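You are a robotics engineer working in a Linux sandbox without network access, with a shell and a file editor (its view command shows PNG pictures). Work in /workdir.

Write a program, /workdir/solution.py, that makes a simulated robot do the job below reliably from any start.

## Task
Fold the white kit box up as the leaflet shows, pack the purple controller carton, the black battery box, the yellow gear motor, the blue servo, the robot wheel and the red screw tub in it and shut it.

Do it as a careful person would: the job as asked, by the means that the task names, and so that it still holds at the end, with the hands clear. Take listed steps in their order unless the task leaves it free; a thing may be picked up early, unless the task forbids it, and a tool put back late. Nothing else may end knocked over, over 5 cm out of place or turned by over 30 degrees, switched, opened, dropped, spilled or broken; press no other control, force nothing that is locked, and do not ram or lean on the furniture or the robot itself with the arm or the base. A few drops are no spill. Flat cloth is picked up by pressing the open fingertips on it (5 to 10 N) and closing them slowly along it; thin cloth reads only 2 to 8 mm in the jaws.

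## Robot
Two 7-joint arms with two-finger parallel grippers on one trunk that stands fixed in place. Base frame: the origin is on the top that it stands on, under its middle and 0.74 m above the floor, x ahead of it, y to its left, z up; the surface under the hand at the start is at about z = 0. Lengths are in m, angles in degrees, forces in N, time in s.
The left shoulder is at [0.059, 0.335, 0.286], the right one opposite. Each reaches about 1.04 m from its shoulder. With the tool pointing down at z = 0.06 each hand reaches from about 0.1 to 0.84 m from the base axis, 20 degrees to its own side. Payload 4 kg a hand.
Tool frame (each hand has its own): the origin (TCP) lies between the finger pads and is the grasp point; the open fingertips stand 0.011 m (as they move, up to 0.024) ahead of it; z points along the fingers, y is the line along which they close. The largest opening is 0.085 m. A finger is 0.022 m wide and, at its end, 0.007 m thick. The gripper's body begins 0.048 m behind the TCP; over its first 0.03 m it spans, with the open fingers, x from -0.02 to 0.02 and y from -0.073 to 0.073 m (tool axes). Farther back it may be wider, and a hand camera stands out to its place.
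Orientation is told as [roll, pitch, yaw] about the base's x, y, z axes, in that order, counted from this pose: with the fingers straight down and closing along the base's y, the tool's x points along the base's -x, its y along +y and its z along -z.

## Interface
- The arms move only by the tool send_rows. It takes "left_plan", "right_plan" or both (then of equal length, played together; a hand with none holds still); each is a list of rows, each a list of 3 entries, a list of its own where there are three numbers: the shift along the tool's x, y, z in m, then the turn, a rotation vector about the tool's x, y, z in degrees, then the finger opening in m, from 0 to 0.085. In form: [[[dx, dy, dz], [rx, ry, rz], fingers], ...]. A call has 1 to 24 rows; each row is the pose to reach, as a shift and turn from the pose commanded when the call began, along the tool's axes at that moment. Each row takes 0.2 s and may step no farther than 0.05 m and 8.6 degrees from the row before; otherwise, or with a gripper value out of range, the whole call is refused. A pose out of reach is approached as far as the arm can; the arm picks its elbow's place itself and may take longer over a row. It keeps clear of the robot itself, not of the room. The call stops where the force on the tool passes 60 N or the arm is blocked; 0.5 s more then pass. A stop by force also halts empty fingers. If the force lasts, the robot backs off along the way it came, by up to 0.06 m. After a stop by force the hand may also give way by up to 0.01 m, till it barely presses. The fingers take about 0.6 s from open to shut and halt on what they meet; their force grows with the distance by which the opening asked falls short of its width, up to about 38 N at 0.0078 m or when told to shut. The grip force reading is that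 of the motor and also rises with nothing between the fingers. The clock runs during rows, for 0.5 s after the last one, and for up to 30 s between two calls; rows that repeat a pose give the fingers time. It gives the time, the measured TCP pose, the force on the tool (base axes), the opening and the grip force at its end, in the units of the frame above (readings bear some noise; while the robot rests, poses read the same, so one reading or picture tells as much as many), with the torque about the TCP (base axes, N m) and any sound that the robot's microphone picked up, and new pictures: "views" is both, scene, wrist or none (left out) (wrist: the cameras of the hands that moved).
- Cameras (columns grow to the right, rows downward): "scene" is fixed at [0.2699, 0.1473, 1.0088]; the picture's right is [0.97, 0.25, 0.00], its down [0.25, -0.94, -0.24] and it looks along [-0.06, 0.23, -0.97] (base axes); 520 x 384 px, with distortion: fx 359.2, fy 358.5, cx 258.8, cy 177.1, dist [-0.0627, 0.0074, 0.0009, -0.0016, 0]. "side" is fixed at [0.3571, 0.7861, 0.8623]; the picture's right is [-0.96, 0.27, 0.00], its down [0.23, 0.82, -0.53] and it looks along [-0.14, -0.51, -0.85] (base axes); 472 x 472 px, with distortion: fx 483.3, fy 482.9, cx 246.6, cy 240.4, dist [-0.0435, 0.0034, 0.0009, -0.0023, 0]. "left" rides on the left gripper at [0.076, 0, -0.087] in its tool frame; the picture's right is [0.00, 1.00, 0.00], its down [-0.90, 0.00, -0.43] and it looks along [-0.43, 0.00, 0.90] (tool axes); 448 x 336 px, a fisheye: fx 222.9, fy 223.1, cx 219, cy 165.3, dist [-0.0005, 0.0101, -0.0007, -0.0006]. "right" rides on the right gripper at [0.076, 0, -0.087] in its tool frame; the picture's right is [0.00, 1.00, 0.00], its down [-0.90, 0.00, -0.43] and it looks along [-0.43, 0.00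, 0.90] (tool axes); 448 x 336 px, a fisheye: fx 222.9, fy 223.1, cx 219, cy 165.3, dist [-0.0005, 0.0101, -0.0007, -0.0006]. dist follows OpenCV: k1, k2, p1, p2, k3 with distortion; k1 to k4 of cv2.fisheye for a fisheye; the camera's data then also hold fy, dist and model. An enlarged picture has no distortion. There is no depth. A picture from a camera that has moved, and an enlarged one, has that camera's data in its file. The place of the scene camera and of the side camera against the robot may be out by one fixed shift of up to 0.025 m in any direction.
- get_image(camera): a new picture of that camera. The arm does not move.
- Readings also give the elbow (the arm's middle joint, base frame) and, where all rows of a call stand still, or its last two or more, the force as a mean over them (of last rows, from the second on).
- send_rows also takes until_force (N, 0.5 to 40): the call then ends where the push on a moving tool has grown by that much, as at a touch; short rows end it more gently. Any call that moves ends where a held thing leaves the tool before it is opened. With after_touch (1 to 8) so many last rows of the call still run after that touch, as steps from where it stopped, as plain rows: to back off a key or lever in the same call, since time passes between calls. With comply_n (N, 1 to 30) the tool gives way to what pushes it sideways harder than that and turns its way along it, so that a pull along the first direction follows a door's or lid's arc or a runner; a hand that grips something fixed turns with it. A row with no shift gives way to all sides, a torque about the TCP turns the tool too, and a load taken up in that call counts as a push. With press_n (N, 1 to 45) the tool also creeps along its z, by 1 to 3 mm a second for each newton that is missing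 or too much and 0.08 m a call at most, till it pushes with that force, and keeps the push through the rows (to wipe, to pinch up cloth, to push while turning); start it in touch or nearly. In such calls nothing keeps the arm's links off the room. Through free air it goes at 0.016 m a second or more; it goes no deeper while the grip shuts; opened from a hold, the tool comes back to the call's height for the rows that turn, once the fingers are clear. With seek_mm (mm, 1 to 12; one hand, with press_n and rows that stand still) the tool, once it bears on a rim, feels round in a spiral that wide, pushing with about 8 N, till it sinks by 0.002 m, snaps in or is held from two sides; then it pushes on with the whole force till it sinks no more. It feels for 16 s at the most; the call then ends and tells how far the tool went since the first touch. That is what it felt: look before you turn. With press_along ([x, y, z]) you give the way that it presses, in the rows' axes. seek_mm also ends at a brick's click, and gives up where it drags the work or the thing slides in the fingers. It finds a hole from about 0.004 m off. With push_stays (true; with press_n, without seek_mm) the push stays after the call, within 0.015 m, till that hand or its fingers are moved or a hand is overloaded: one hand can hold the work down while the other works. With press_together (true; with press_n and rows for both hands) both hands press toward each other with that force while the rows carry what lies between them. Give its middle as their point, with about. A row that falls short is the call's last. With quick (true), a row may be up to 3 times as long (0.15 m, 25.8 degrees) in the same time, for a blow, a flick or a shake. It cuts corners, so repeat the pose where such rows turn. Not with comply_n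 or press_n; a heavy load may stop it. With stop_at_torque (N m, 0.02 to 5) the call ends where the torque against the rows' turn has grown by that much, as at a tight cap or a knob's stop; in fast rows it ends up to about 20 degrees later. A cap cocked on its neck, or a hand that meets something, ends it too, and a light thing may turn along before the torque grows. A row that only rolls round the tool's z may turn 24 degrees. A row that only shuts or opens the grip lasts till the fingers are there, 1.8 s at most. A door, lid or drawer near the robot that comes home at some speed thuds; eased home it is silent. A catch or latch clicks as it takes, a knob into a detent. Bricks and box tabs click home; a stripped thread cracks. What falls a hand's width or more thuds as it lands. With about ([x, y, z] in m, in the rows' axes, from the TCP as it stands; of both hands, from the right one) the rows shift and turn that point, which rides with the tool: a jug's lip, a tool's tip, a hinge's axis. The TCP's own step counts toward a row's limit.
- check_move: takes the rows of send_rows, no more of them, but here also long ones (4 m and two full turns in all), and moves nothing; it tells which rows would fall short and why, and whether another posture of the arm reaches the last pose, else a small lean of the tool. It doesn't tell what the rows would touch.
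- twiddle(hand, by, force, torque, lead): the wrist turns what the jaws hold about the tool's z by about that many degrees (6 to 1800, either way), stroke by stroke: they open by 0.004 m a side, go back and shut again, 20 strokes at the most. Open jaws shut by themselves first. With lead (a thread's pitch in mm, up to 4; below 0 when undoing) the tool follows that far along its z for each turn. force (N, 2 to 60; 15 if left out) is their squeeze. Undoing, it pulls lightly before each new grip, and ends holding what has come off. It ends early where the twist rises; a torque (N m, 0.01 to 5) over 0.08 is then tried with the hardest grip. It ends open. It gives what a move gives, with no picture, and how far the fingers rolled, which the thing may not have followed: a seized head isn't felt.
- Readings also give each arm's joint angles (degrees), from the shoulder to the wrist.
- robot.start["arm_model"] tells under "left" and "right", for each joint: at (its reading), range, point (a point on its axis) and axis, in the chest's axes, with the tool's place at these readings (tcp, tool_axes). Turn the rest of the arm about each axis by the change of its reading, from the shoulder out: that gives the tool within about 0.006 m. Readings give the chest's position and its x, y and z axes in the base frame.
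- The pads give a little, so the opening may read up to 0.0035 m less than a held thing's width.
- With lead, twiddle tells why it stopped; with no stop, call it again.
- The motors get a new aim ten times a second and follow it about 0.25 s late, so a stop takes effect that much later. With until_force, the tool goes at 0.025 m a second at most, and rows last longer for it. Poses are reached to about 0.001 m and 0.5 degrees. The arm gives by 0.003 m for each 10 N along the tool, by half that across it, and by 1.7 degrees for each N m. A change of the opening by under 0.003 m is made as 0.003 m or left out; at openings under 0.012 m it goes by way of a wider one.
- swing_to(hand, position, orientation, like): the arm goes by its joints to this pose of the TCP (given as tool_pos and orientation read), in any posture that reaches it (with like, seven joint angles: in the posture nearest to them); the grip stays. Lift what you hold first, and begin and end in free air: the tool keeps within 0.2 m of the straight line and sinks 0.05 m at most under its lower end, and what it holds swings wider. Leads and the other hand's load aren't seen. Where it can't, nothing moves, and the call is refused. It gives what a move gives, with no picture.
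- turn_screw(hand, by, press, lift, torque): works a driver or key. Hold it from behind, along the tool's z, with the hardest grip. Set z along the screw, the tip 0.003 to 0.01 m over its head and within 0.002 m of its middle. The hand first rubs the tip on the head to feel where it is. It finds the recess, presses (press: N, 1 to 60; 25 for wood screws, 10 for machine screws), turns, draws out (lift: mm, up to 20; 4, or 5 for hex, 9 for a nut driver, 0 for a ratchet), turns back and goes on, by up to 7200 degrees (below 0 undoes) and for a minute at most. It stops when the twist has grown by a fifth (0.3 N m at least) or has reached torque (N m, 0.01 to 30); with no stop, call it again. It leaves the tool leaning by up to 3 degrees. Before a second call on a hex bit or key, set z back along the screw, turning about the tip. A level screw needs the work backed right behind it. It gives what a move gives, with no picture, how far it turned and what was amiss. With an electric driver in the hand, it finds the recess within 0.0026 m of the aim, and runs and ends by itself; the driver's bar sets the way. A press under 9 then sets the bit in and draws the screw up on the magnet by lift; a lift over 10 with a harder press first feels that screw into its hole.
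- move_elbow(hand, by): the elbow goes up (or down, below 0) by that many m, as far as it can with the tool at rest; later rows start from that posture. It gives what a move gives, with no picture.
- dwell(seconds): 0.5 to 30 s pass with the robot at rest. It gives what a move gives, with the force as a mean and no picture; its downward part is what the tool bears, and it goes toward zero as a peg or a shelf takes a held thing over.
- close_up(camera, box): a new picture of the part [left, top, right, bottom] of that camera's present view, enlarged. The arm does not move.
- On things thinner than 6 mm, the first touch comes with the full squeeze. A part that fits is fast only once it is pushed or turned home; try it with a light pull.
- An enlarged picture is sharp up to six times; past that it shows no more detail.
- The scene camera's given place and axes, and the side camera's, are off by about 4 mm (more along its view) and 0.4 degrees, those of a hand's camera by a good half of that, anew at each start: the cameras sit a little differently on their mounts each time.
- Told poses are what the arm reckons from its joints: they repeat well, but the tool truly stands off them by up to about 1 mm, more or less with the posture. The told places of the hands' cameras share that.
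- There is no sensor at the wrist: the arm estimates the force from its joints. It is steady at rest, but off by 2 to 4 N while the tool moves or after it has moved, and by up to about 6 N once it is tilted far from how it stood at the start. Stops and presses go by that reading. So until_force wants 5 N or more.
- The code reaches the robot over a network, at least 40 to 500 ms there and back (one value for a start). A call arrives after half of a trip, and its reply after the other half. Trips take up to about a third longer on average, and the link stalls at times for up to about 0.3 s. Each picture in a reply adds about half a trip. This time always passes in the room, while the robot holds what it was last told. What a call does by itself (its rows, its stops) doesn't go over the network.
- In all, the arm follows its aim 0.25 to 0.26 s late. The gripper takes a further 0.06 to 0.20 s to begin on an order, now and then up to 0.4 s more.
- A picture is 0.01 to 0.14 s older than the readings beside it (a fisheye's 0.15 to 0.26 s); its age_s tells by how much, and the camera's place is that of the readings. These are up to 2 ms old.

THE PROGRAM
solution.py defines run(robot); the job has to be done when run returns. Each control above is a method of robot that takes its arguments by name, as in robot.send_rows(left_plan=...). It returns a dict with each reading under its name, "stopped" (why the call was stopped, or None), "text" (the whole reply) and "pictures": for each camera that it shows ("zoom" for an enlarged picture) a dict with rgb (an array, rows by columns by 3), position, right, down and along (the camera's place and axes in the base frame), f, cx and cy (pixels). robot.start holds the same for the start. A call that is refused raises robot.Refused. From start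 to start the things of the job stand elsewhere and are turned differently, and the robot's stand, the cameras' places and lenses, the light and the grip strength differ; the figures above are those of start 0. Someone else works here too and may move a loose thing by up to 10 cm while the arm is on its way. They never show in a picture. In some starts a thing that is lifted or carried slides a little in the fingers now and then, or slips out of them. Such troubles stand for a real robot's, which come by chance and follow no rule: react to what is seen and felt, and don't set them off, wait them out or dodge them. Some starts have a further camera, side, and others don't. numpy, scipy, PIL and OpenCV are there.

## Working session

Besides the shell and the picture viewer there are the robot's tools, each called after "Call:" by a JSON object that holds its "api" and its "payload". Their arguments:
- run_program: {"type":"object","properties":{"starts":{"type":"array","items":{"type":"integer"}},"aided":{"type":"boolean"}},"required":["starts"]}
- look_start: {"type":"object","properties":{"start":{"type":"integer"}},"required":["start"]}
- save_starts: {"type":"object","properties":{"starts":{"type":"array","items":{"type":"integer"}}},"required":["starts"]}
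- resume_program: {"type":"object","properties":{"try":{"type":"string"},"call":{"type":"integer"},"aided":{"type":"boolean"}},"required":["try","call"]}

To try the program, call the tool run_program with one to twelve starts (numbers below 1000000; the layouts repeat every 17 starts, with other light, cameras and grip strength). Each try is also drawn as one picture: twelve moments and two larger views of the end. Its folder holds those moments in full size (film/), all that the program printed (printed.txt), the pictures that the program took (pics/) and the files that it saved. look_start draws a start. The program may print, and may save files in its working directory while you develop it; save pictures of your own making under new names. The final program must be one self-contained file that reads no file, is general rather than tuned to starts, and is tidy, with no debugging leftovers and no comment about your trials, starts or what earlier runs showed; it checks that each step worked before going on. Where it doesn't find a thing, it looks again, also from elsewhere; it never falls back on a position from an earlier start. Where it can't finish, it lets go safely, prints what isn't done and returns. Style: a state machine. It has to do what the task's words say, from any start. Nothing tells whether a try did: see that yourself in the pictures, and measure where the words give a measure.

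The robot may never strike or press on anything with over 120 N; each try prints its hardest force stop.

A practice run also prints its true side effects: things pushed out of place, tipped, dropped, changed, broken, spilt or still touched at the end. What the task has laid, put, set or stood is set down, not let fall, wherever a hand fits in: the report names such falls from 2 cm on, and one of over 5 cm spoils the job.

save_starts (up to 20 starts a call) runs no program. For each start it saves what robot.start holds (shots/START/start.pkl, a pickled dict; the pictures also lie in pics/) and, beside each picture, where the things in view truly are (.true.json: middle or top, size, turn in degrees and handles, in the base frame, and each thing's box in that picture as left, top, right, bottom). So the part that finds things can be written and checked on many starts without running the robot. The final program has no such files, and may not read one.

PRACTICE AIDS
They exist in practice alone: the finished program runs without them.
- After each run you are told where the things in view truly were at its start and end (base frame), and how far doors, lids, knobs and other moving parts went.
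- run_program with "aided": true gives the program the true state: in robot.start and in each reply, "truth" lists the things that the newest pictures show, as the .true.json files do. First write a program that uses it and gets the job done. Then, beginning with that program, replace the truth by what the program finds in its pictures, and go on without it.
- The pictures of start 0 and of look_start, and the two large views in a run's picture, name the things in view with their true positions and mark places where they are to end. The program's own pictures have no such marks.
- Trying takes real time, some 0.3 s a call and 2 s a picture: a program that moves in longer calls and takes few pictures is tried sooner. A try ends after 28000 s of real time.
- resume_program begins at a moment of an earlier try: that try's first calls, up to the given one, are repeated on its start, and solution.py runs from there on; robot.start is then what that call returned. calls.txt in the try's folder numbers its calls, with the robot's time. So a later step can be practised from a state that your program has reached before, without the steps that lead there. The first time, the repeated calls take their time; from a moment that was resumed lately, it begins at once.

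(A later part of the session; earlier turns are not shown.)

```bash
cd /workdir && cat src/37_pictures.py src/38_tracking.py
```

```text
# ---------------------------------------------------------------- pictures

TABLE_TINT = vec(0.537, 0.69, 0.582)
# The middle and spread of each paint's hue, and its least saturation.
HUES = {"red": (358, 14, 0.3), "orange": (27, 11, 0.3), "yellow": (53, 15, 0.3), "blue": (226, 22, 0.19),
        "purple": (275, 24, 0.26)}
# Black is glossy, so it is tried with several limits of brightness.
BLACKS = {"black": 0.22, "soot": 0.3, "charcoal": 0.39, "slate": 0.49, "pewter": 0.61}
POLE_SPHERES = np.array([(0, 0, z, 0.05) for z in (0.02, 0.06)] + [(x, 0, 0.09, 0.042) for x in (-0.09, -0.04, 0.025)]
                        + [(*MAST(Z * z), 0.028) for z in np.arange(0, 0.8, 0.03)])
BASE_SPHERES = np.array([(x, y, z, 0.053 if z < 0.2 else 0.068) for x, y in ARM_FOOT.values()
                         for z in np.arange(0.01, 0.32, 0.04)])


def ramp(values, zero, width):
    return np.clip((values - zero) / width, -1, 1)


def table_gains(rgb):
    """The gains that make the card white, judged by the table's colour; None if too little of it shows."""
    colour = cv2.blur(rgb.astype(np.float32), (5, 5))[::3, ::3]
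    green = colour[(colour[..., 1] > 1.04 * colour[..., 0] + 1) & (colour[..., 1] > 1.1 * colour[..., 2])]
    green = green[green[:, 1] <= max(245, np.percentile(green[:, 1], 20))] if len(green) > 4000 else green
    return TABLE_TINT / np.median(green, 0) if len(green) > 800 else None


class View:
    """A picture with its camera, and what its pixels say for or against each paint."""

    def __init__(self, camera, picture, gains, robot_spheres):
        self.camera, self.fisheye = camera, picture.get("model") == "fisheye"
        self.told = self.frame = Frame(picture["position"], np.array([picture[k] for k in ("right", "down", "along")]).T)
        self.focus, self.middle = vec(picture["f"], picture.get("fy", picture["f"])), vec(picture["cx"], picture["cy"])
        self.dist = np.array(picture.get("dist", np.zeros(5)), float)
        self.colour = cv2.GaussianBlur(np.minimum(picture["rgb"] * gains, 252 * gains.min()).astype(np.float32), (0, 0), 0.6)
        self.glare = cv2.blur(np.float32(picture["rgb"].max(-1) >= 250), (3, 3))
        self.size, self.contrast = self.colour.shape[1::-1], self.colour[..., 1] - self.colour[..., 0]
        red, green, blue = np.moveaxis(cv2.GaussianBlur(self.colour, (0, 0), 0.6) + 0.02, 2, 0)
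        self.rays = self.coarse_rays()
        rim = self.enlarged(self.rays[..., 2] < 0.47)
        self.green = np.minimum(ramp(np.log(green / red), 0.11, 0.05), ramp(np.log(green / blue), 0.03, 0.05))
        self.green[rim | (green < 0.17)] = -1
        self.robot = self.covered_by(robot_spheres) | rim

    def coarse_rays(self):
        lens = np.array([[self.focus[0], 0, self.middle[0]], [0, self.focus[1], self.middle[1]], [0, 0, 1]])
        grid = np.stack(np.meshgrid(*[np.arange(1.5, n, 4) for n in self.size]), -1)
        flat = (cv2.fisheye if self.fisheye else cv2).undistortPoints(grid.reshape(-1, 1, 2), lens, self.dist)
        return unit(np.c_[flat[:, 0], np.ones(len(flat))]).reshape(*grid.shape[:2], 3).astype(np.float32)

    def enlarged(self, coarse_mask):
        return cv2.resize(coarse_mask.astype(np.uint8), self.size, interpolation=cv2.INTER_NEAREST) > 0

    def covered_by(self, spheres):
        centres = self.frame.local(spheres[:, :3])
        beyond = dot(centres, centres) - spheres[:, 3] ** 2
        near = self.rays @ centres[beyond > 0].T.astype(np.float32) > np.sqrt(beyond[beyond > 0])
        return self.enlarged(ndimage.binary_dilation(near.any(-1)))

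    def off(self, table):
        """The pixels that look past the table."""
        rays = self.rays @ self.frame.axes.T
        ground = self.frame.origin + rays * (self.frame.origin[2] / np.maximum(-rays[..., 2:], 1e-3))
        return self.enlarged((table.distance(ground * (1, 1, 0)) > -0.004) | (rays[..., 2] > -0.05))

    def lens(self, local):
        x, y, z = np.moveaxis(local, -1, 0)
        if self.fisheye:
            radius = np.hypot(x, y) + 1e-9
            angle = np.arctan2(radius, z)
            scale = angle * np.polyval([*self.dist[::-1], 1], np.minimum(angle, 1.4) ** 2) / radius
            u, v = x * scale, y * scale
        else:
            (k1, k2, p1, p2, k3), u, v = self.dist, x / np.maximum(z, 0.02), y / np.maximum(z, 0.02)
            square = np.minimum(u * u + v * v, 2.0)
            scale = 1 + square * (k1 + square * (k2 + square * k3))
            u, v = (u * (scale + 2 * p1 * v + 2 * p2 * u) + p2 * square, v * (scale + 2 * p2 * u + 2 * p1 * v) + p1 * square)
        return np.clip(np.stack([u, v], -1) * self.focus + self.middle, -3000, 3000)

    def pixels(self, points):
        return self.lens(self.frame.local(points))

    @staticmethod
    def sample(image, pixels, outside=0.0):
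        return cv2.remap(image, pixels.astype(np.float32), None, cv2.INTER_LINEAR, None, cv2.BORDER_CONSTANT, outside)

    def mask(self, outlines):
        mask, ends = np.zeros(self.size[::-1], np.uint8), np.cumsum([len(outline) for outline in outlines])
        for corners in np.split(self.pixels(np.concatenate(outlines)), ends[:-1]):
            cv2.fillPoly(mask, [np.int32(corners * 8 + 0.5)], 1, shift=3)
        return mask

    def evidence(self, paint, unsure):
        """From 1 for a pixel of this paint to -1 for another; 0 where it is unsure, unless the table shows."""
        hue, saturation, value = np.moveaxis(cv2.cvtColor(self.colour, cv2.COLOR_RGB2HSV), 2, 0)
        plain, hidden = np.minimum(-self.green, ramp(saturation, 0.3, -0.06)), self.robot
        if paint == "card":
            verdict = np.where(self.green > 0, -self.green, np.maximum(np.minimum(plain, ramp(value, 0.45, 0.1)), 0))
        elif paint == "grey":
            verdict = cv2.morphologyEx(np.minimum(plain, ramp(value, 0.8, -0.08)), cv2.MORPH_CLOSE, self.brush(0.05))
            verdict = np.minimum(verdict, -self.green)
        elif paint in BLACKS:
            vivid = cv2.dilate(np.uint8((saturation > 0.4) & (value > 0.22) & (self.green < 0)), self.brush(0.008))
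            verdict = np.minimum(np.maximum(plain, ramp(value, 0.25, -0.05)), ramp(value, BLACKS[paint], -0.05))
            verdict = cv2.morphologyEx(np.where(vivid, np.minimum(verdict, -0.3), verdict), cv2.MORPH_CLOSE, self.brush(0.007))
        else:
            middle, spread, palest = HUES[paint]
            verdict = np.minimum.reduce([ramp(saturation * (1 + self.glare), np.where(hidden, 0.5, palest), 0.06),
                                         ramp(value, 0.2, 0.05), ramp(np.abs(wrap(hue - middle)), spread, -3)])
            verdict = np.maximum(verdict, self.hulls(verdict > 0))
            hidden = hidden & (verdict < 0)
        return np.where((hidden | unsure) & (self.green < 0), 0, verdict).astype(np.float32)

    def brush(self, size):
        """A square of about this size on the table."""
        return np.ones((2 * round(size / 2 * self.focus[0] / self.frame.origin[2]) + 1,) * 2)

    def hulls(self, mask):
        """1 within the hull of each patch, which takes in its print and labels, and -1 outside."""
        filled, joined = np.zeros(mask.shape, np.uint8), cv2.morphologyEx(np.uint8(mask), cv2.MORPH_CLOSE, self.brush(0.008))
        for patch in cv2.findContours(joined, cv2.RETR_EXTERNAL, cv2.CHAIN_APPROX_SIMPLE)[0]:
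            cv2.fillConvexPoly(filled, cv2.convexHull(patch), 1)
        return cv2.erode(filled, np.ones((3, 3))) * 2.0 - 1

    def lettering(self, field):
        """How clearly (up to 1) light letters stand on a dark field that is even at both ends."""
        values = self.sample(self.colour[..., 1], self.pixels(field))
        middle, ends = values[:, len(values[0]) // 4:-len(values[0]) // 4], values[:, [0, 1, -2, -1]]
        return np.clip((np.percentile(middle, 85) - np.percentile(ends, 80)) / 0.17, 0, 1)

    def ground(self, pixel, height):
        """Where the sight through a pixel comes down to a height."""
        ray = self.frame.axes @ self.rays[int(pixel[1] / 4), int(pixel[0] / 4)]
        return self.frame.origin + ray * (self.frame.origin[2] - height) / max(-ray[2], 1e-3)


class Shape:
    """Flat painted outlines in a thing's own frame and, if that tells it from a shadow, the field with its letters."""

    def __init__(self, parts, letters=None):
        self.outlines, self.letters = collections.defaultdict(list), letters
        for paint, outline in parts:
            self.outlines[paint].append(outline)
        self.paint = parts[0][0]
        self.radius = max(np.linalg.norm(outline[:, :2], axis=1).max() for _, outline in parts)
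        self.cell = np.clip(self.radius / 10, 0.003, 0.01)

    def placed(self, frame, paint=None):
        return [frame(outline) for name, outlines in self.outlines.items() if paint in (None, name) for outline in outlines]

    def layers(self, thickness):
        layers = collections.defaultdict(list)
        for paint, outlines in self.outlines.items():
            for outline in outlines:
                layers[paint, int(outline[:, 2].mean() / thickness)].append(outline)
        return layers


def slab(x0, x1, y0, y1, z=0.0):
    return dense_outline(np.array([(x0, y0, z), (x1, y0, z), (x1, y1, z), (x0, y1, z)], float), 0.03)


def prism(paint, outline, height):
    return [(paint, outline + Z * z) for z in np.linspace(0.003, 0.003 + height, 4)]


def disc(radius, z):
    return np.array([(*polar(radius, angle), z) for angle in range(0, 360, 20)])


def box_shape(folds):
    frames = panel_frames(Frame(), folds)
    return Shape([("card", frames[name](rim)) for name, rim in RIMS.items()])


class Judge:
    """Scores placed shapes against some views."""

    def __init__(self, views, unsure):
        self.views, self.unsure, self.known = views, [unsure(view) for view in views], {}

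    def evidence(self, paint):
        if paint not in self.known:
            self.known[paint] = [view.evidence(paint, unsure) for view, unsure in zip(self.views, self.unsure)]
        return zip(self.views, self.known[paint])

    def tally(self, shape, frame):
        """The sum of the evidence under the shape, and the sum of its sizes."""
        under = [image[view.mask(shape.placed(frame, paint)) > 0]
                 for paint in shape.outlines for view, image in self.evidence(paint)]
        return sum(float(values.sum()) for values in under), sum(float(np.abs(values).sum()) for values in under)

    def score(self, shape, frame):
        return self.tally(shape, frame)[0]

    def climb(self, shape, frame, step, finest=0.0008):
        """The best frame near this one."""
        best = self.score(shape, frame)
        while step > finest:
            moves = np.r_[np.eye(3), -np.eye(3)] * (step, step, np.degrees(step / shape.radius))
            improved = False
            for move in moves:
                trial = frame.moved(*move)
                score = self.score(shape, trial)
                if score > best:
                    best, frame, improved = score, trial, True
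            step = step if improved else step / 2
        return frame

    def ground_map(self, paint, points):
        """The least evidence that any view has for each point of a grid."""
        seen = np.array([view.sample(image, view.pixels(points)) for view, image in self.evidence(paint)])
        least = np.where(np.abs(seen) > 0.05, seen, 2).min(0)
        return np.where(least < 2, least, 0).astype(np.float32)

    def search(self, shape, centre, reach, count):
        """The likeliest frames of a shape within reach of a place: its paint ends at its outline and has no gaps."""
        cell = shape.cell
        half, span = int(shape.radius / cell) + 4, int(reach / cell)
        ticks = np.arange(-span - half, span + half + 1) * cell
        layers = shape.layers(0.045)
        heights = {key: np.concatenate(outlines)[:, 2].mean() for key, outlines in layers.items()}
        maps = {key: self.ground_map(key[0], np.stack(np.meshgrid(centre[0] + ticks, centre[1] + ticks, [z]), -1)[:, :, 0])
                for key, z in heights.items()}
        yaws, scores = np.arange(0, 360, 6 if shape.radius > 0.1 else 15), []
        for yaw in yaws:
            stamps = {key: np.zeros((2 * half + 1,) * 2, np.float32) for key in layers}
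            for key, stamp in stamps.items():
                for outline in layers[key]:
                    cv2.fillPoly(stamp, [np.int32(((outline @ turn(Z, yaw).T)[:, :2] / cell + half) * 8)], 1, shift=3)
            whole, score, block = np.max(list(stamps.values()), 0), 0, np.ones((5, 5))
            for key, stamp in stamps.items():
                rim = stamp * (1 - cv2.erode(whole, block)) - cv2.dilate(stamp, block) * (1 - whole)
                score += cv2.matchTemplate(maps[key], rim, cv2.TM_CCORR)
                score += cv2.matchTemplate(np.minimum(maps[key], 0), stamp, cv2.TM_CCORR)
            scores.append(score)
        scores = np.array(scores)
        peaks = np.argwhere(scores == ndimage.maximum_filter(scores, (7, 9, 9), mode=("wrap", "nearest", "nearest")))
        peaks = peaks[np.argsort(-scores[tuple(peaks.T)])[:count]]
        return [Frame.on_table(centre[0] + (i - span) * cell, centre[1] + (j - span) * cell, yaws[k]) for k, j, i in peaks]

    def outline_score(self, shape, frame):
        """The same measure as in the search, taken in the pictures themselves."""
        score, block = 0.0, np.ones((9, 9))
        for paint in shape.outlines:
            for view, image in self.evidence(paint):
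                mask = view.mask(shape.placed(frame, paint))
                score += image[cv2.erode(mask, block) < mask].sum() - image[cv2.dilate(mask, block) > mask].sum()
                score += np.minimum(image[mask > 0], 0).sum()
        return score

    def candidates(self, shape, centre, reach, count):
        """Frames that a shape may have within reach of a place, the best first."""
        frames = [self.climb(shape, frame, shape.cell, shape.cell / 3) for frame in self.search(shape, centre, reach, count)]
        return sorted(frames, key=lambda frame: -self.outline_score(shape, frame))

    def find(self, shape, centre, reach, count=3):
        return self.climb(shape, self.candidates(shape, centre, reach, count)[0], shape.cell / 3, 0.0004)

    def patches(self, shape):
        """The places of the patches that have a shape's paint and about its size."""
        for view, image in self.evidence(shape.paint):
            _, _, stats, middles = cv2.connectedComponentsWithStats(np.uint8(image > 0))
            for area, middle in zip(stats[1:, cv2.CC_STAT_AREA], middles[1:]):
                frame = Frame(view.ground(middle, 0.018) * (1, 1, 0))
                if area > 15 and 0.4 < area / max(view.mask(shape.placed(frame)).sum(), 1) < 2.2:
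                    yield frame

    def fit(self, shape, place):
        """The best frame of a small shape near a place."""
        frames = [self.climb(shape, place.moved(0, 0, yaw), 0.004, 0.0015) for yaw in range(0, 360, 45)]
        return self.climb(shape, max(frames, key=lambda frame: self.score(shape, frame)), 0.001, 0.0004)

    def coverage(self, shape, frame):
        """How well the visible part of a shape's main paint is borne out (up to 1) by the view that does so best."""
        best = 0.0
        for view, image in self.evidence(shape.paint):
            mask = view.mask(shape.placed(frame, shape.paint))
            ring = image[cv2.dilate(mask, np.ones((9, 9))) > cv2.dilate(mask, np.ones((3, 3)))]
            inside = image[mask > 0]
            area = max(np.count_nonzero(inside), 0.7 * len(inside), 30)
            rating = (inside.sum() - np.maximum(ring[ring != 0] + 0.3, 0).sum()) / area
            best = max(best, rating if shape.letters is None else rating * view.lettering(frame(shape.letters)))
        return best
# ---------------------------------------------------------------- following the box

CAMERAS = ("scene", "side", "left", "right")
CREASES = [name for name in PANELS if name != "floor"]
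MOUNT_SPREAD = {"scene": (0.013, 0.45), "side": (0.013, 0.45), "left": (0.0025, 0.25), "right": (0.0025, 0.25)}
POSTURE_SPREAD = {"scene": (0.0003, 0.01), "side": (0.0003, 0.01), "left": (0.0005, 0.08), "right": (0.0005, 0.08)}


def edge_samples():
    """Points along the panels' edges: their panel, place and direction."""
    names, points, tangents = [], [], []
    for name, panel in PANELS.items():
        rim = dense_outline(panel.outline, 0.008)
        steps = np.roll(rim, -1, 0) - rim
        long = np.linalg.norm(steps, axis=1) > 0.004
        names += [name] * long.sum()
        points.append((rim + steps / 2)[long])
        tangents.append(unit(steps[long]))
    return names, np.concatenate(points), np.concatenate(tangents)


EDGE_PANELS, EDGE_POINTS, EDGE_TANGENTS = edge_samples()
EDGE_CARRIED = np.array([[carried_by(name, [crease]) for crease in CREASES] for name in EDGE_PANELS])


def six(spread):
    return np.repeat([spread[0], np.radians(spread[1])], 3)


class Tracker:
    """The box's place, its creases and the cameras' mounts, fitted together to the card's outline on the table."""

    def __init__(self):
        self.state = np.zeros(3 + len(CREASES) + 6 * len(CAMERAS))
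        self.cov = np.diag(np.r_[np.ones(3), np.full(len(CREASES), np.radians(0.7)),
                                 np.ravel([six(MOUNT_SPREAD[camera]) for camera in CAMERAS])] ** 2)
        self.fast = set()

    @property
    def box(self):
        return Frame.on_table(*self.state[:2], np.degrees(self.state[2]))

    @property
    def folds(self):
        return dict(zip(CREASES, np.degrees(self.state[3:])))

    def doubt(self, crease=None):
        """How unsure a crease's angle is, or else the place of the card's far ends."""
        spread = np.sqrt(np.diag(self.cov))
        return np.degrees(spread[3 + CREASES.index(crease)]) if crease else np.linalg.norm(spread[:3] * (1, 1, 0.2))

    def reset(self, index, value, spread):
        self.state[index], self.cov[index], self.cov[:, index] = value, 0, 0
        self.cov[index, index] = spread ** 2

    def put_box(self, frame, spread):
        for index, value in enumerate((*frame.origin[:2], np.radians(frame.yaw))):
            self.reset(index, value, spread * (5 if index == 2 else 1))

    def put_folds(self, folds, spread):
        for name, angle in folds.items():
            self.reset(3 + CREASES.index(name), np.radians(angle), np.radians(spread))

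    def fasten(self, folds):
        self.put_folds(folds, 0.2)
        self.fast |= set(folds)

    def loosen(self, shift, bend):
        bends = np.radians([0 if name in self.fast else bend if abs(angle) > 3 else 0.3 * bend
                            for name, angle in self.folds.items()])
        self.cov += np.diag(np.r_[shift, shift, 5 * shift, bends, np.tile(six((0.00005, 0.005)), len(CAMERAS))] ** 2)

    @staticmethod
    def mount_index(view):
        return 3 + len(CREASES) + 6 * CAMERAS.index(view.camera) + np.arange(6)

    def aim(self, view, extra=0.0):
        error = self.state[self.mount_index(view)] + extra
        view.frame = view.told @ Frame(error[:3], Rotation.from_rotvec(error[3:]).as_matrix())

    def edges(self):
        """The edge samples in the base frame: places, directions, their panels' normals, and how the state moves them."""
        frames, box = panel_frames(self.box, self.folds), self.box
        axes = np.array([frames[name].axes for name in EDGE_PANELS])
        points = np.einsum("nij,nj->ni", axes, EDGE_POINTS) + [frames[name].origin for name in EDGE_PANELS]
        pivots = np.array([frames[name].axes @ np.cross(PANELS[name].outward, Z) for name in CREASES])
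        centres = np.array([frames[name](PANELS[name].crease) for name in CREASES])
        bending = np.cross(pivots, points[:, None] - centres) * EDGE_CARRIED[..., None]
        sliding = np.stack([X + 0 * points, Y + 0 * points, np.cross(Z, points - box.origin)], 1)
        return points, np.einsum("nij,nj->ni", axes, EDGE_TANGENTS), axes[:, :, 2], np.concatenate([sliding, bending], 1)

    @staticmethod
    def measure(view, card, outlines, edges, reach):
        """For the outline's samples that a view shows: how far outside the seen edge lies (px), and the slopes of that."""
        points, tangents, faces, motions = edges
        local = view.frame.local(points)
        pixels = view.lens(local)
        slopes = np.stack([view.lens(local + 1e-4 * axis) - pixels for axis in np.eye(3)], -1) / 1e-4
        along = unit(np.einsum("nij,nj->ni", slopes, tangents @ view.frame.axes))
        normals = along[:, ::-1] * (1, -1)
        thickness = np.abs(dot(normals, np.einsum("nij,nj->ni", slopes, faces @ view.frame.axes))) * CARD / 2
        mask = view.mask(outlines).astype(np.float32)
        covered = [view.sample(mask, (pixels + side * 2.5 * normals)[None], 1.0)[0] for side in (1, -1)]
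        normals = normals * np.sign(covered[1] - covered[0])[:, None]
        keep = np.flatnonzero((np.abs(covered[1] - covered[0]) > 0.9) & (local[:, 2] > 0.03))
        if not len(keep):
            return np.zeros(0), np.zeros((0, motions.shape[1] + 6)), np.zeros(0)
        offsets = np.arange(-reach - 3, reach + 3.1, 0.5)
        line = pixels[keep, None] + (thickness[keep, None] + offsets)[..., None] * normals[keep, None]
        profile = sum(view.sample(view.contrast, line + aside * along[keep, None]) for aside in (-1.5, 0, 1.5)) / 3
        rise = np.gradient(profile, axis=1)
        inside, outside = view.sample(card, line), view.sample(view.green, line)
        valid = (inside[:, :-12] > 0.3) & (outside[:, 12:] > 0.3)
        strength = np.where(valid, rise[:, 6:-6], 0) * np.exp(-0.5 * (offsets[6:-6] / reach) ** 2)
        found = strength.max(1) > 0.008
        window = strength.argmax(1)[:, None] + 6 + np.arange(-4, 5)
        peak = np.take_along_axis(rise, window, 1)
        peak = np.maximum(peak - 0.4 * peak[:, 4:5], 0) + 1e-9
        misses = (dot(peak, offsets[window]) / peak.sum(1))[found]
        keep = keep[found]
        pull = np.einsum("ni,nij->nj", normals[keep], slopes[keep])
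        slope = np.c_[np.einsum("nj,nkj->nk", pull @ view.frame.axes.T, motions[keep]), -pull, np.cross(pull, local[keep])]
        return misses, slope, np.hypot(0.5, 0.0005 * np.linalg.norm(pull, axis=1))

    def update(self, judge):
        """Take a judge's views in; gives the number of edge samples that fit."""
        seen = list(judge.evidence("card"))
        size, own = len(self.state), 3 + len(CREASES)
        prior = np.r_[self.state, np.zeros(6 * len(seen))]
        trust = np.diag(np.r_[np.zeros(size), np.ravel([six(POSTURE_SPREAD[view.camera]) for view, _ in seen]) ** -2.0])
        trust[:size, :size] = np.linalg.inv(self.cov)
        state = prior.copy()
        for reach in (11, 8, 6, 4, 3, 2.5, 2.5):
            information, gradient, fitting = trust.copy(), trust @ (prior - state), 0
            edges, outlines = self.edges(), box_shape(self.folds).placed(self.box)
            for k, (view, card) in enumerate(seen):
                posture = size + 6 * k + np.arange(6)
                self.aim(view, state[posture])
                misses, slope, noise = self.measure(view, card, outlines, edges, reach)
                index, slope = np.r_[:own, self.mount_index(view), posture], np.c_[slope, slope[:, own:]]
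                weights = 0.3 / noise ** 2 / (1 + (misses / (0.4 * reach)) ** 2) ** 2
                information[np.ix_(index, index)] += (slope.T * weights) @ slope
                gradient[index] += slope.T @ (weights * misses)
                fitting += np.sum(np.abs(misses) < 1.2)
            cov = np.linalg.inv(information)
            state += cov @ gradient
            self.state = state[:size].copy()
        self.cov = cov[:size, :size]
        return fitting
```

```bash
cd /workdir && cat src/39_room.py dev.py F.sh R.sh mk.sh e26.py; ls runs | tail -12
```

```text
# ---------------------------------------------------------------- the room

LEAFLET_SLOPE = Frame((0, -0.0965, 0), turn(X, 63))
LEAFLET = Shape([("card", LEAFLET_SLOPE(slab(-0.21, 0.21, y, y + 0.0495))) for y in np.arange(6) * 0.0495]
                + [("card", slab(-0.21, 0.21, -0.0965, 0.0965, 0.002))])
TRAY = Shape([("grey", slab(-0.095, 0.095, -0.125, 0.125, 0.008))])
SERVO_OUTLINE = np.c_[[-16, 16, 20, 16, -8, -16, -20], [-17, -17, 4, 10, 14.5, 11, 4], np.zeros(7)] / 1000
MOTOR_BODY = [("yellow", slab(-0.0155, end, -0.011, 0.011, z)) for end, z in ((0.003, 0.003), (0.009, 0.013), (0.0155, 0.022))]
LETTERS = np.stack(np.meshgrid(np.linspace(-0.021, 0.021, 24), np.linspace(-0.008, 0.008, 10), [0.02]), -1)[:, :, 0]
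LOOKS = {
    "purple controller carton": [Shape(prism("purple", slab(-0.027, 0.027, -0.017, 0.017), 0.018))],
    "black battery box": [Shape(prism(paint, slab(-0.026, 0.026, -0.014, 0.014), 0.017), LETTERS) for paint in BLACKS],
    "yellow gear motor": [Shape(MOTOR_BODY + [("charcoal", slab(0.03, 0.036, -0.008, 0.008, 0.02))])],
    "blue servo": [Shape(prism("blue", SERVO_OUTLINE, 0.016) + [("card", slab(-0.013, 0.013, -0.014, 0.001, 0.019))])],
    "robot wheel": [Shape([("orange", disc(0.015, 0.021))])],
    "red screw tub": [Shape([("red", disc(0.0185, z)) for z in (0.018, 0.022)])],
}
MAP_STEP = 0.005
MAP_TICKS = np.arange(-1.3, 1.3, MAP_STEP)
MAP_GRID = np.stack(np.meshgrid(MAP_TICKS, MAP_TICKS, [0.0]), -1)[:, :, 0]


def table_map(views):
    """The cells of the map where some view shows the bare table."""
    bare = np.zeros(MAP_GRID.shape[:2], bool)
    for view in views:
        offsets = MAP_GRID - view.frame.origin
        steep = np.linalg.norm(offsets, axis=-1) < 3.6 * view.frame.origin[2]
        bare |= (view.sample(view.green, view.pixels(MAP_GRID)) > 0.5) & steep & (offsets @ view.frame.axes[:, 2] > 0)
    return ndimage.binary_opening(bare, np.ones((2, 2)))


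def table_block(bare):
    """The table as the narrowest rectangle round its bare cells and the robot's feet."""
    regions = ndimage.label(ndimage.binary_dilation(ndimage.binary_opening(bare, np.ones((5, 5))), iterations=45))[0]
    cells = MAP_GRID[bare & (regions == np.bincount(regions[bare & (regions > 0)]).argmax())][::3]
    frames = [Frame.on_table(0, 0, yaw) for yaw in np.arange(0, 180, 0.5)]
    frame = min(frames, key=lambda f: np.ptp(np.percentile(cells @ f.axes[:, 1], (0.3, 99.7))))
    feet = frame.local([(x, y, 0) for x, y in ARM_FOOT.values()])
    low, high = np.percentile(frame.local(cells), (0.2, 99.8), 0)
    return Block(frame, np.minimum(low, feet.min(0) - 0.1 * X) - Z, np.maximum(high, feet.max(0) + 0.1 * X) + Z)


class Heaps:
    """An obstacle: whatever lies on some cells of the map, taken to be of one height."""

    def __init__(self, cells, top):
        self.top = top
        self.field = ((ndimage.distance_transform_edt(~cells) - ndimage.distance_transform_edt(cells)) * MAP_STEP
                      if cells.any() else np.ones(cells.shape))

    def distance(self, points):
        cells = np.clip((points[..., :2] - MAP_TICKS[0]) / MAP_STEP + 0.5, 0, len(MAP_TICKS) - 1).astype(int)
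        a, b = self.field[cells[..., 1], cells[..., 0]], points[..., 2] - self.top
        return np.hypot(np.maximum(a, 0), np.maximum(b, 0)) + np.minimum(np.maximum(a, b), 0)


def map_cells(outlines):
    cells = np.zeros(MAP_GRID.shape[:2], np.uint8)
    for outline in outlines:
        cv2.fillPoly(cells, [np.int32((outline[:, :2] - MAP_TICKS[0]) / MAP_STEP + 0.5)], 1)
    return cells > 0


def walls_round(table, leaflet, tray):
    """The table stands in a corner: one wall is behind the leaflet, the other at the end away from the tray."""
    back = np.sign(table.frame.axes[:, 1] @ leaflet.axes[:, 1])
    far = -np.sign(table.frame.local(tray.origin)[0] - table.frame.local(leaflet.origin)[0])
    return {"back of the room": Block(table.frame, vec(-3, back * table.half[1], -3), vec(3, back * 3, 3)),
            "end of the room": Block(table.frame, vec(far * table.half[0], -3, -3), vec(far * 3, 3, 3))}


class Eyes:
    """Takes pictures and keeps what they show: the table, what stands on it, and the box."""

    def __init__(self, robot, hands):
        self.robot, self.hands, self.tracker, self.gains = robot, hands, Tracker(), {}
        self.fixed = [camera for camera in robot.start["pictures"] if camera not in HANDS]
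        self.table = self.tray = self.leaflet = self.votes = None
        self.items = {}

    def view(self, camera, picture):
        gains = table_gains(picture["rgb"])
        gains = self.gains.get(camera, np.full(3, 1 / 210)) if gains is None else gains
        self.gains[camera] = (gains + self.gains.get(camera, gains)) / 2
        arms = [np.c_[self.hands.spheres(hand)[0], ARM_RADII] for hand in HANDS]
        view = View(camera, picture, self.gains[camera], np.concatenate([POLE_SPHERES, BASE_SPHERES, *arms]))
        self.tracker.aim(view)
        return view

    def look(self, *cameras):
        return [self.view(camera, self.robot.get_image(camera=camera)["pictures"][camera]) for camera in cameras]

    def judge(self, views, *things):
        """A judge that is unsure of what lies past the table or on these things (shape, frame)."""
        outlines = [outline for shape, frame in things for outline in shape.placed(frame)]
        return Judge(views, lambda view: view.off(self.table) | (bool(outlines) and view.mask(outlines) > 0))

    def box_judge(self, views):
        return self.judge(views, (TRAY, self.tray), (LEAFLET, self.leaflet))

    def hiding_panels(self, view, place):
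        """The panels of the box whose planes part a place from the camera."""
        frames, ends = panel_frames(self.tracker.box, self.tracker.folds), np.array([view.frame.origin, place + 0.01 * Z])
        return [(Shape([("card", rim)]), frames[name]) for name, rim in RIMS.items()
                if frames[name].local(ends)[:, 2].prod() < 0]

    def find_item(self, name, views, near, reach):
        """Look for a thing to pack in one view after the other, note where it is and tell whether it was seen."""
        for view in views:
            judge, rated = self.judge([view], *self.hiding_panels(view, near)), []
            for shape in LOOKS[name]:
                frames = [judge.fit(shape, place) for place in judge.patches(shape)
                          if np.linalg.norm(place.origin - near) < reach]
                rated += [(judge.coverage(shape, frame), frame) for frame in frames]
            coverage, frame = max(rated, key=lambda pair: pair[0], default=(0, None))
            if coverage > (0.5 if np.linalg.norm(near - view.frame.origin) < 0.35 else 0.6):
                self.items[name] = frame
                return True
        return False

    def find_all(self, views):
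        """Find the table, the tray with its things, the leaflet and the blank."""
        self.table, blank = table_block(table_map(views)), box_shape({})
        middle, across, judge = self.table.frame.origin, self.table.frame.axes[:, 1], self.judge(views)
        vivid = [place.origin for shape, *_ in LOOKS.values() if shape.paint in HUES for place in judge.patches(shape)]
        self.tray, pairs = judge.find(TRAY, *((np.median(vivid, 0), 0.15) if vivid else (middle, 0.8))), []

        def candidates(shape, *others):
            """A leaflet stands with its face to the table's middle."""
            frames = self.judge(views, (TRAY, self.tray), *others).candidates(shape, middle, 0.75, 6)
            return sorted(frames, key=lambda f: shape is LEAFLET and (f.origin - middle) @ across * (f.axes[:, 1] @ across) < 0)

        for first, second in ((blank, LEAFLET), (LEAFLET, blank)):
            for frame in candidates(first)[:2 if first is blank else 1]:
                other = candidates(second, (first, frame))[0]
                both = Shape([("card", outline) for outline in first.placed(frame) + second.placed(other)])
                pairs.append((judge.score(both, Frame()), *((frame, other) if first is blank else (other, frame))))
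        _, box, self.leaflet = max(pairs, key=lambda pair: pair[0])
        self.tracker = Tracker()
        self.tracker.put_box(self.box_judge(views).climb(blank, box, 0.004), 0.01)
        self.tracker.update(self.box_judge(views))
        for view in views:
            self.tracker.aim(view)

    def obstacles(self, views):
        """All that the arms and the card must keep off, from views in which the blank lies flat."""
        blank, bare = (box_shape({}), self.tracker.box), table_map(views)
        self.table = table_block(bare)
        self.leaflet = self.judge(views, (TRAY, self.tray), blank).climb(LEAFLET, self.leaflet, 0.008)
        self.tray = self.judge(views, (LEAFLET, self.leaflet), blank).climb(TRAY, self.tray, 0.004)
        things = [blank, (TRAY, self.tray), (LEAFLET, self.leaflet)]
        shown = np.any([view.sample(1 - (view.robot | unsure).astype(np.float32), view.pixels(MAP_GRID)) > 0.9
                        for view, unsure in zip(views, self.judge(views, *things).unsure)], 0)
        known = map_cells([outline for shape, frame in things for outline in shape.placed(frame)])
        known |= clearance(STAND, MAP_GRID[:, :, None]) < 0.01
        other = ~bare & ~ndimage.binary_dilation(known) & (self.table.distance(MAP_GRID) < -0.015)
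        heaps = ndimage.binary_opening(other & shown, np.ones((4, 4))) | ndimage.binary_opening(other, np.ones((14, 14)))
        return {"leaflet": Block(self.leaflet @ LEAFLET_SLOPE, vec(-0.21, 0, -0.1), vec(0.21, 0.297, 0.002)),
                "leaflet's foot": Block(self.leaflet, vec(-0.21, -0.0965, 0), vec(0.21, 0.0965, 0.004)),
                "tray": Block(self.tray, vec(-0.095, -0.125, 0), vec(0.095, 0.125, 0.024)),
                "heaps": Heaps(heaps, 0.08), **walls_round(self.table, self.leaflet, self.tray)}

    def expect(self, outcomes, head_start=1.0):
        """Take the last of a step's outcomes to be so, till the votes of the pictures overtake it."""
        self.votes = np.r_[np.zeros(len(outcomes) - 1), head_start]
        self.tracker.put_folds(outcomes[-1], 7)

    def follow_box(self, views, outcomes=None, reach=0.16):
        """Update the box from new views and, after a step, weigh its outcomes: gives "seen", "unseen" or "lost"."""
        tracker, judge = self.tracker, self.box_judge(views)
        tracker.loosen(0.0003, 0.4)
        shapes = [box_shape({**tracker.folds, **outcome}) for outcome in outcomes or [{}]]
        votes = self.votes if outcomes else np.zeros(1)

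        def tried(frame):
            for step in (0.006, 0.002):
                shape = shapes[np.argmax(votes + [judge.score(shape, frame) for shape in shapes])]
                frame = judge.climb(shape, frame, step)
            score, size = judge.tally(shape, frame)
            return score, size, frame, shape

        score, size, frame, shape = tried(tracker.box)
        if size > 600 and score < 0.9 * size:
            frames = judge.candidates(shape, frame.origin, reach, 8)
            others = map(tried, [frame for frame in frames if abs(wrap(frame.yaw - tracker.box.yaw)) < 100][:2])
            score, size, frame, shape = max([(score + 0.02 * size, size, frame, shape), *others], key=lambda t: t[0])
        if size < 600 or score < 0.85 * size:
            return "unseen" if size < 600 else "lost"
        moved = np.linalg.norm(frame(FLOOR_CORNERS) - tracker.box(FLOOR_CORNERS), axis=1).max()
        if moved > 0.004 and score - judge.score(shape, tracker.box) > 0.015 * size:
            tracker.put_box(frame, 0.004)
        if outcomes:
            self.votes = votes + [judge.score(shape, frame) for shape in shapes]
            if votes.argmax() != self.votes.argmax():
                tracker.put_folds(outcomes[self.votes.argmax()], 7)
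        return "seen" if tracker.update(judge) > 25 else "unseen"




# ======== dev only
import time as _time, traceback as _tb, pickle as _pk, io as _io, zlib as _zl, base64 as _b64
def print(*a):
    open('log.txt','a').write(' '.join(str(x) for x in a)+'\n')
log=print
np.set_printoptions(precision=4,suppress=True,linewidth=200); cv2.setNumThreads(1)
ALIAS={'left lid wing':'left wing','right lid wing':'right wing','lid flap':'tuck flap'}
ab=lambda k:''.join(w[0] for w in k.split())+k[-1]*(k=='lid')
SNAP=None
class _P(_pk.Pickler):
    def persistent_id(s,o): return o.__name__ if isinstance(o,type) and globals().get(o.__name__) is o else None
class _U(_pk.Unpickler):
    def persistent_load(s,n): return globals()[n]
def snap_of(j):
    e=j.eyes; rd={k:v for k,v in j.hands.reading.items() if k not in('pictures','text','truth')}
    d=dict(n=j.robot.n,reading=rd,aim=j.hands.aim,things=j.planner.things,T=j.robot.T,
           eyes={k:v for k,v in vars(e).items() if k not in('robot','hands') and not callable(v) or isinstance(v,Frame)},
           job={k:v for k,v in vars(j).items() if k not in('robot','planner','hands','eyes','placer','plan') and not callable(v)})
    b=_io.BytesIO(); _P(b).dump(d); return _zl.compress(b.getvalue())
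def load_snap(raw): return _U(_io.BytesIO(_zl.decompress(raw))).load()
def restore(spy,d):
    spy.start={**d['reading'],**spy.start,'pictures':dict.fromkeys(d['eyes']['fixed'])}; spy.n=d['n']; spy.T={**d['T'],**spy.T}
    j=Job(spy); vars(j.eyes).update(d['eyes']); vars(j).update(d['job']); j.hands.aim=d['aim']; j.planner.things=d['things']
    j.placer.table,j.placer.tray=j.eyes.table,j.eyes.tray
    if not hasattr(j.eyes.tracker,'fast'):
        j.eyes.tracker.fast=set()
        if 'inner wall' not in j.todo: j.eyes.tracker.fasten(LOCKED)
    return j
class Spy:
    def __init__(s,r): s.r=r; s.start=dict(r.start); s.Refused=r.Refused; s.T={}; s.fresh={}; s.n=0; s.np=0; s.take(r.start)
    def take(s,rep):
        got={ALIAS.get(t['name'].replace('white kit box ',''),t['name'].replace('white kit box ','')):t for t in rep.get('truth') or []}; s.T.update(got); s.fresh.update(got)
    def __getattr__(s,k):
        f=getattr(s.r,k)
        def g(**kw):
            try: rep=f(**kw)
            except s.Refused as e: s.n+=1; log('   refused',k,str(e)[:150]); raise
            s.n+=1
            if k in('send_rows','swing_to'):
                with open('moves.pkl','ab') as fh: _pk.dump((s.n,k,kw,{q:v for q,v in rep.items() if q not in('pictures','truth','text')}),fh)
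            if k=='get_image': s.np+=1; s.take(rep)
            else: s.fresh={}
            if rep.get('stopped'): log('   stopped',k,rep['stopped'][:200])
            for key in rep:
                if 'sound' in key or 'heard' in key: log('   sound',rep[key])
            return rep
        return g
def box_err(j):
    r=j.robot; t=r.fresh.get('white kit box'); tr=j.eyes.tracker; out='box %d,%d,%d d%.1f'%(*(tr.box.origin[:2]*1000),tr.box.yaw,tr.doubt()*1000)
    if t: out+=' err %.1f,%.1f,%.1f'%(*((tr.box.origin[:2]-t['centre'][:2])@tr.box.axes[:2,:2]*1000),wrap(tr.box.yaw-t['yaw']))+(' TILT %s'%t['tilt'] if t['tilt']>1 else '')
    return out
def fold_err(j,only=None):
    f=j.eyes.tracker.folds; T=j.robot.fresh
    return ' '.join('%s=%d/%s'%(ab(k),round(f[k]),round(T[k]['now']) if k in T else '?') for k in f if (only and k in only) or (k in T and abs(f[k]-T[k]['now'])>6))
def truth(j,*names,cams=('scene',)):
    for c in cams: j.robot.get_image(camera=c)
    T=j.robot.fresh; t=T.get('white kit box'); b=j.box
    return ' '.join('%s=%s'%(ab(k),round(T[k]['now']) if k in T else '?') for k in names)+(' box %.1f,%.1f,%.1f t%s'%(*(b.local(t['centre'])[:2]*1000),wrap(t['yaw']-b.yaw),t['tilt']) if t else '')
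def params(c):
    if not c: return ''
    a=c.stroke.axes[0]; return '%s z%s x%s @%s'%(c.hand[0],a[:,2].round(1)[:2],a[:,0].round(1)[:2],(c.stroke.rows[-1 if c.stroke.rows[-1,5] else 2,:2]*1000).round().astype(int))
def instrument(j):
    last=[-1]; before={}
    def wrap_state(n):
        f=getattr(j,n)
        def g(*a,**k):
            t0=_time.process_time(); step=j.step
            if n=='choose' and last[0]!=j.robot.n: last[0]=j.robot.n; open('snap_%d.z'%j.robot.n,'wb').write(snap_of(j))
            if n not in('choose',): log('%s %s t=%d call=%d'%(n.upper(),j.step,j.hands.reading['time'],j.robot.n),
                'm%d %s | %s'%(j.plan[0]*1000,params(j.plan[1]),params(j.plan[2])) if n=='fold' else '')
            if n=='check': before.clear(); before.update(j.robot.T)
            r=f(*a,**k); dt=_time.process_time()-t0
            if n=='check':
                T=j.robot.T; own=outcomes(step)[-1]; b,c=before.get('white kit box'),T.get('white kit box')
                side=' '.join('%s:%d>%d'%(ab(k),before[k]['now'],T[k]['now']) for k in PANELS if k in T and k in before and k not in own and abs(T[k]['now']-before[k]['now'])>7)
                log('   ->','OK' if step not in j.todo else 'FAILED',fold_err(j,own),'pinch',j.pinched,'moved %d,%d'%(1000*np.hypot(*np.subtract(c['centre'],b['centre'])[:2]),wrap(c['yaw']-b['yaw'])) if b else '',side,
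                    'votes',(j.eyes.votes-j.eyes.votes.max()).round().astype(int))
            if dt>8: log('   cpu',n,round(dt))
            return r
        setattr(j,n,g)
    for n in 'survey choose slide fold seat shut check seek fetch unblock stow put_back count recover give_up'.split(): wrap_state(n)
    fb=j.eyes.follow_box
    def follow_box(views,*a,**k):
        r=fb(views,*a,**k); log('    ',''.join(v.camera[:2] for v in views),r,box_err(j),fold_err(j)); return r
    j.eyes.follow_box=follow_box
    fi=j.eyes.find_item
    def find_item(name,views,*a,**k):
        r=fi(name,views,*a,**k); t=j.robot.fresh.get(name); f=j.eyes.items.get(name)
        if t and 'motor' in name: t={**t,'centre':Frame.on_table(*t['centre'][:2],t['yaw'])(-0.009*X).round(3)}
        log('     item',name.split()[-1],views[0].camera,r,'err %.1f,%.1f,%d'%(*((f.origin[:2]-t['centre'][:2])*1000),wrap(f.yaw-t['yaw'],180)*(not KINDS[name].round)) if r and t else f.origin[:2] if r else t and t['centre'],'TILT %s'%t['tilt'] if t and t['tilt']>3 else ''); return r
    j.eyes.find_item=find_item
    mv=j.placer.move
    def move(*a):
        r=mv(*a); log('     move',r and (r[1].hand,r[1].stroke.note,len(r[0]),r[0][-1].origin[:2].round(3),round(r[0][-1].yaw))); return r
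    j.placer.move=move
    RES=[]; up=j.eyes.tracker.__class__.update
    def update(self,judge):
        r=up(self,judge); t=j.robot.fresh.get('white kit box')
        if t: RES.append((self.box.origin[:2],self.box.yaw,t['centre'],t['yaw'],len(j.todo))); _pk.dump(RES,open('res.pkl','wb'))
        return r
    j.eyes.tracker.__class__.update=update
class Enough(BaseException): pass
def run(robot):
    try:
        j=restore(Spy(robot),load_snap(_b64.b64decode(SNAP))) if SNAP else Job(Spy(robot))
        instrument(j)
        if SNAP: j.survey=j.choose
        dev_hook(j); j.run()
        log('END t=%d'%j.hands.reading['time'])
    except Enough: log('ENOUGH')
    except Exception: log(_tb.format_exc())
def stop_before(j,*names):
    f=j.choose
    def choose():
        if j.todo and set(j.stages()[0])&set(names): raise Enough
        return f()
    j.choose=choose
def dev_hook(j): pass
def trace(j,names,skips={},cams=None):
    f=j.hands.follow
    def follow(ways,**k):
        (h,way),*more=ways.items()
        if more or len(way)<6 or not j.unchecked: return f(ways,**k)
        skip=skips.get(j.unchecked,0)
        if skip: f({h:way[:skip]},**k)
        for i,p in list(enumerate(way))[skip:]:
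            f({h:[p]},**k); q=j.hands.pose(h); tip=j.box.local(q.position+tip_ahead(q.width)*q.axes[:,2])
            log('  %2d tip %s w%.1f F%s'%(i,(tip*1000).round().astype(int),q.width*1000,(j.hands.push(h)@j.box.axes).round().astype(int)),truth(j,*names,cams=cams or (h,)))
        return True
    j.hands.follow=follow
#!/bin/bash
# short log: states, verdicts, troubles
n=${1:-$(ls runs | tail -1 | cut -c1-3)}
for d in runs/${n}_${2:-*}; do python3 - "$d" <<'P'
import sys,re
L=open(sys.argv[1]+'/log.txt').read().splitlines(); out=[]; ab=lambda k:''.join(w[0] for w in k.split())
for l in L:
    m=re.match(r'([A-Z_]+) (.*?) t=(\d+) call=(\d+)',l)
    if m:
        st,step,t,c=m.groups()
        if st in("CHECK","STOW","SHUT"): continue
        out.append({'FOLD':'','FETCH':'+'}.get(st,st.lower()+':')+(ab(step) if st in('FOLD','FETCH') else '')+'@'+c)
    elif l.startswith('   ->'):
        if 'FAILED' in l: out.append('\n  !!'+l.strip()[:170]+'\n')
    elif re.match(r'     [a-z]+ (seen|unseen) ',l):
        e=re.search(r'err (\S+?),(\S+?),',l)
        if e and max(abs(float(x)) for x in e.groups())>3.5 and len(out)>1 and ' seen' in l: out.append('\n  ?'+l.strip()[:150]+'\n')
    elif l.startswith('     item'):
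        e=re.search(r'err (\S+?),(\S+?),(\S+)',l)
        if 'False' in l or 'TILT' in l or e and (max(abs(float(x)) for x in e.groups()[:2])>4 or abs(float(e.group(3)))>9): out.append('\n  ?'+l.strip()[:150]+'\n')
    elif l.startswith('     move') and 'None' not in l or l.startswith('   cpu') or l.startswith('   refused swing'): pass
    else: out.append('\n  '+l.strip()[:(12 if l.startswith('END') else 200)]+'\n')
print('#',sys.argv[1],re.sub(r'\n\s*\n','\n',' '.join(out)).rstrip())
P
done
#!/bin/bash
# ./R.sh 042_start3 187 [eN.py] : build solution.py that resumes from a snapshot
cd /workdir; d=runs/$1; c=$2; shift 2
cat src/[1-5]*.py dev.py "$@" > solution.py; echo "SNAP='$(base64 -w0 $d/snap_$c.z)'" >> solution.py
python3 -c "import ast;ast.parse(open('solution.py').read())"; sed -n "${c}p" $d/calls.txt
#!/bin/bash
cd /workdir; cat src/[1-5]*.py dev.py "$@" > solution.py; python3 -c "import ast;ast.parse(open('solution.py').read())"
def dev_hook(j):
    if int(abs(j.hands.reading['left_tool_pos'][0])*1e4)%2: j.eyes.fixed=['scene']; log('NO SIDE')
052_start19
053_start19
054_start19
055_start34
055_start39
055_start42
055_start43
055_start45
055_start46
055_start47
055_start50
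sim
```

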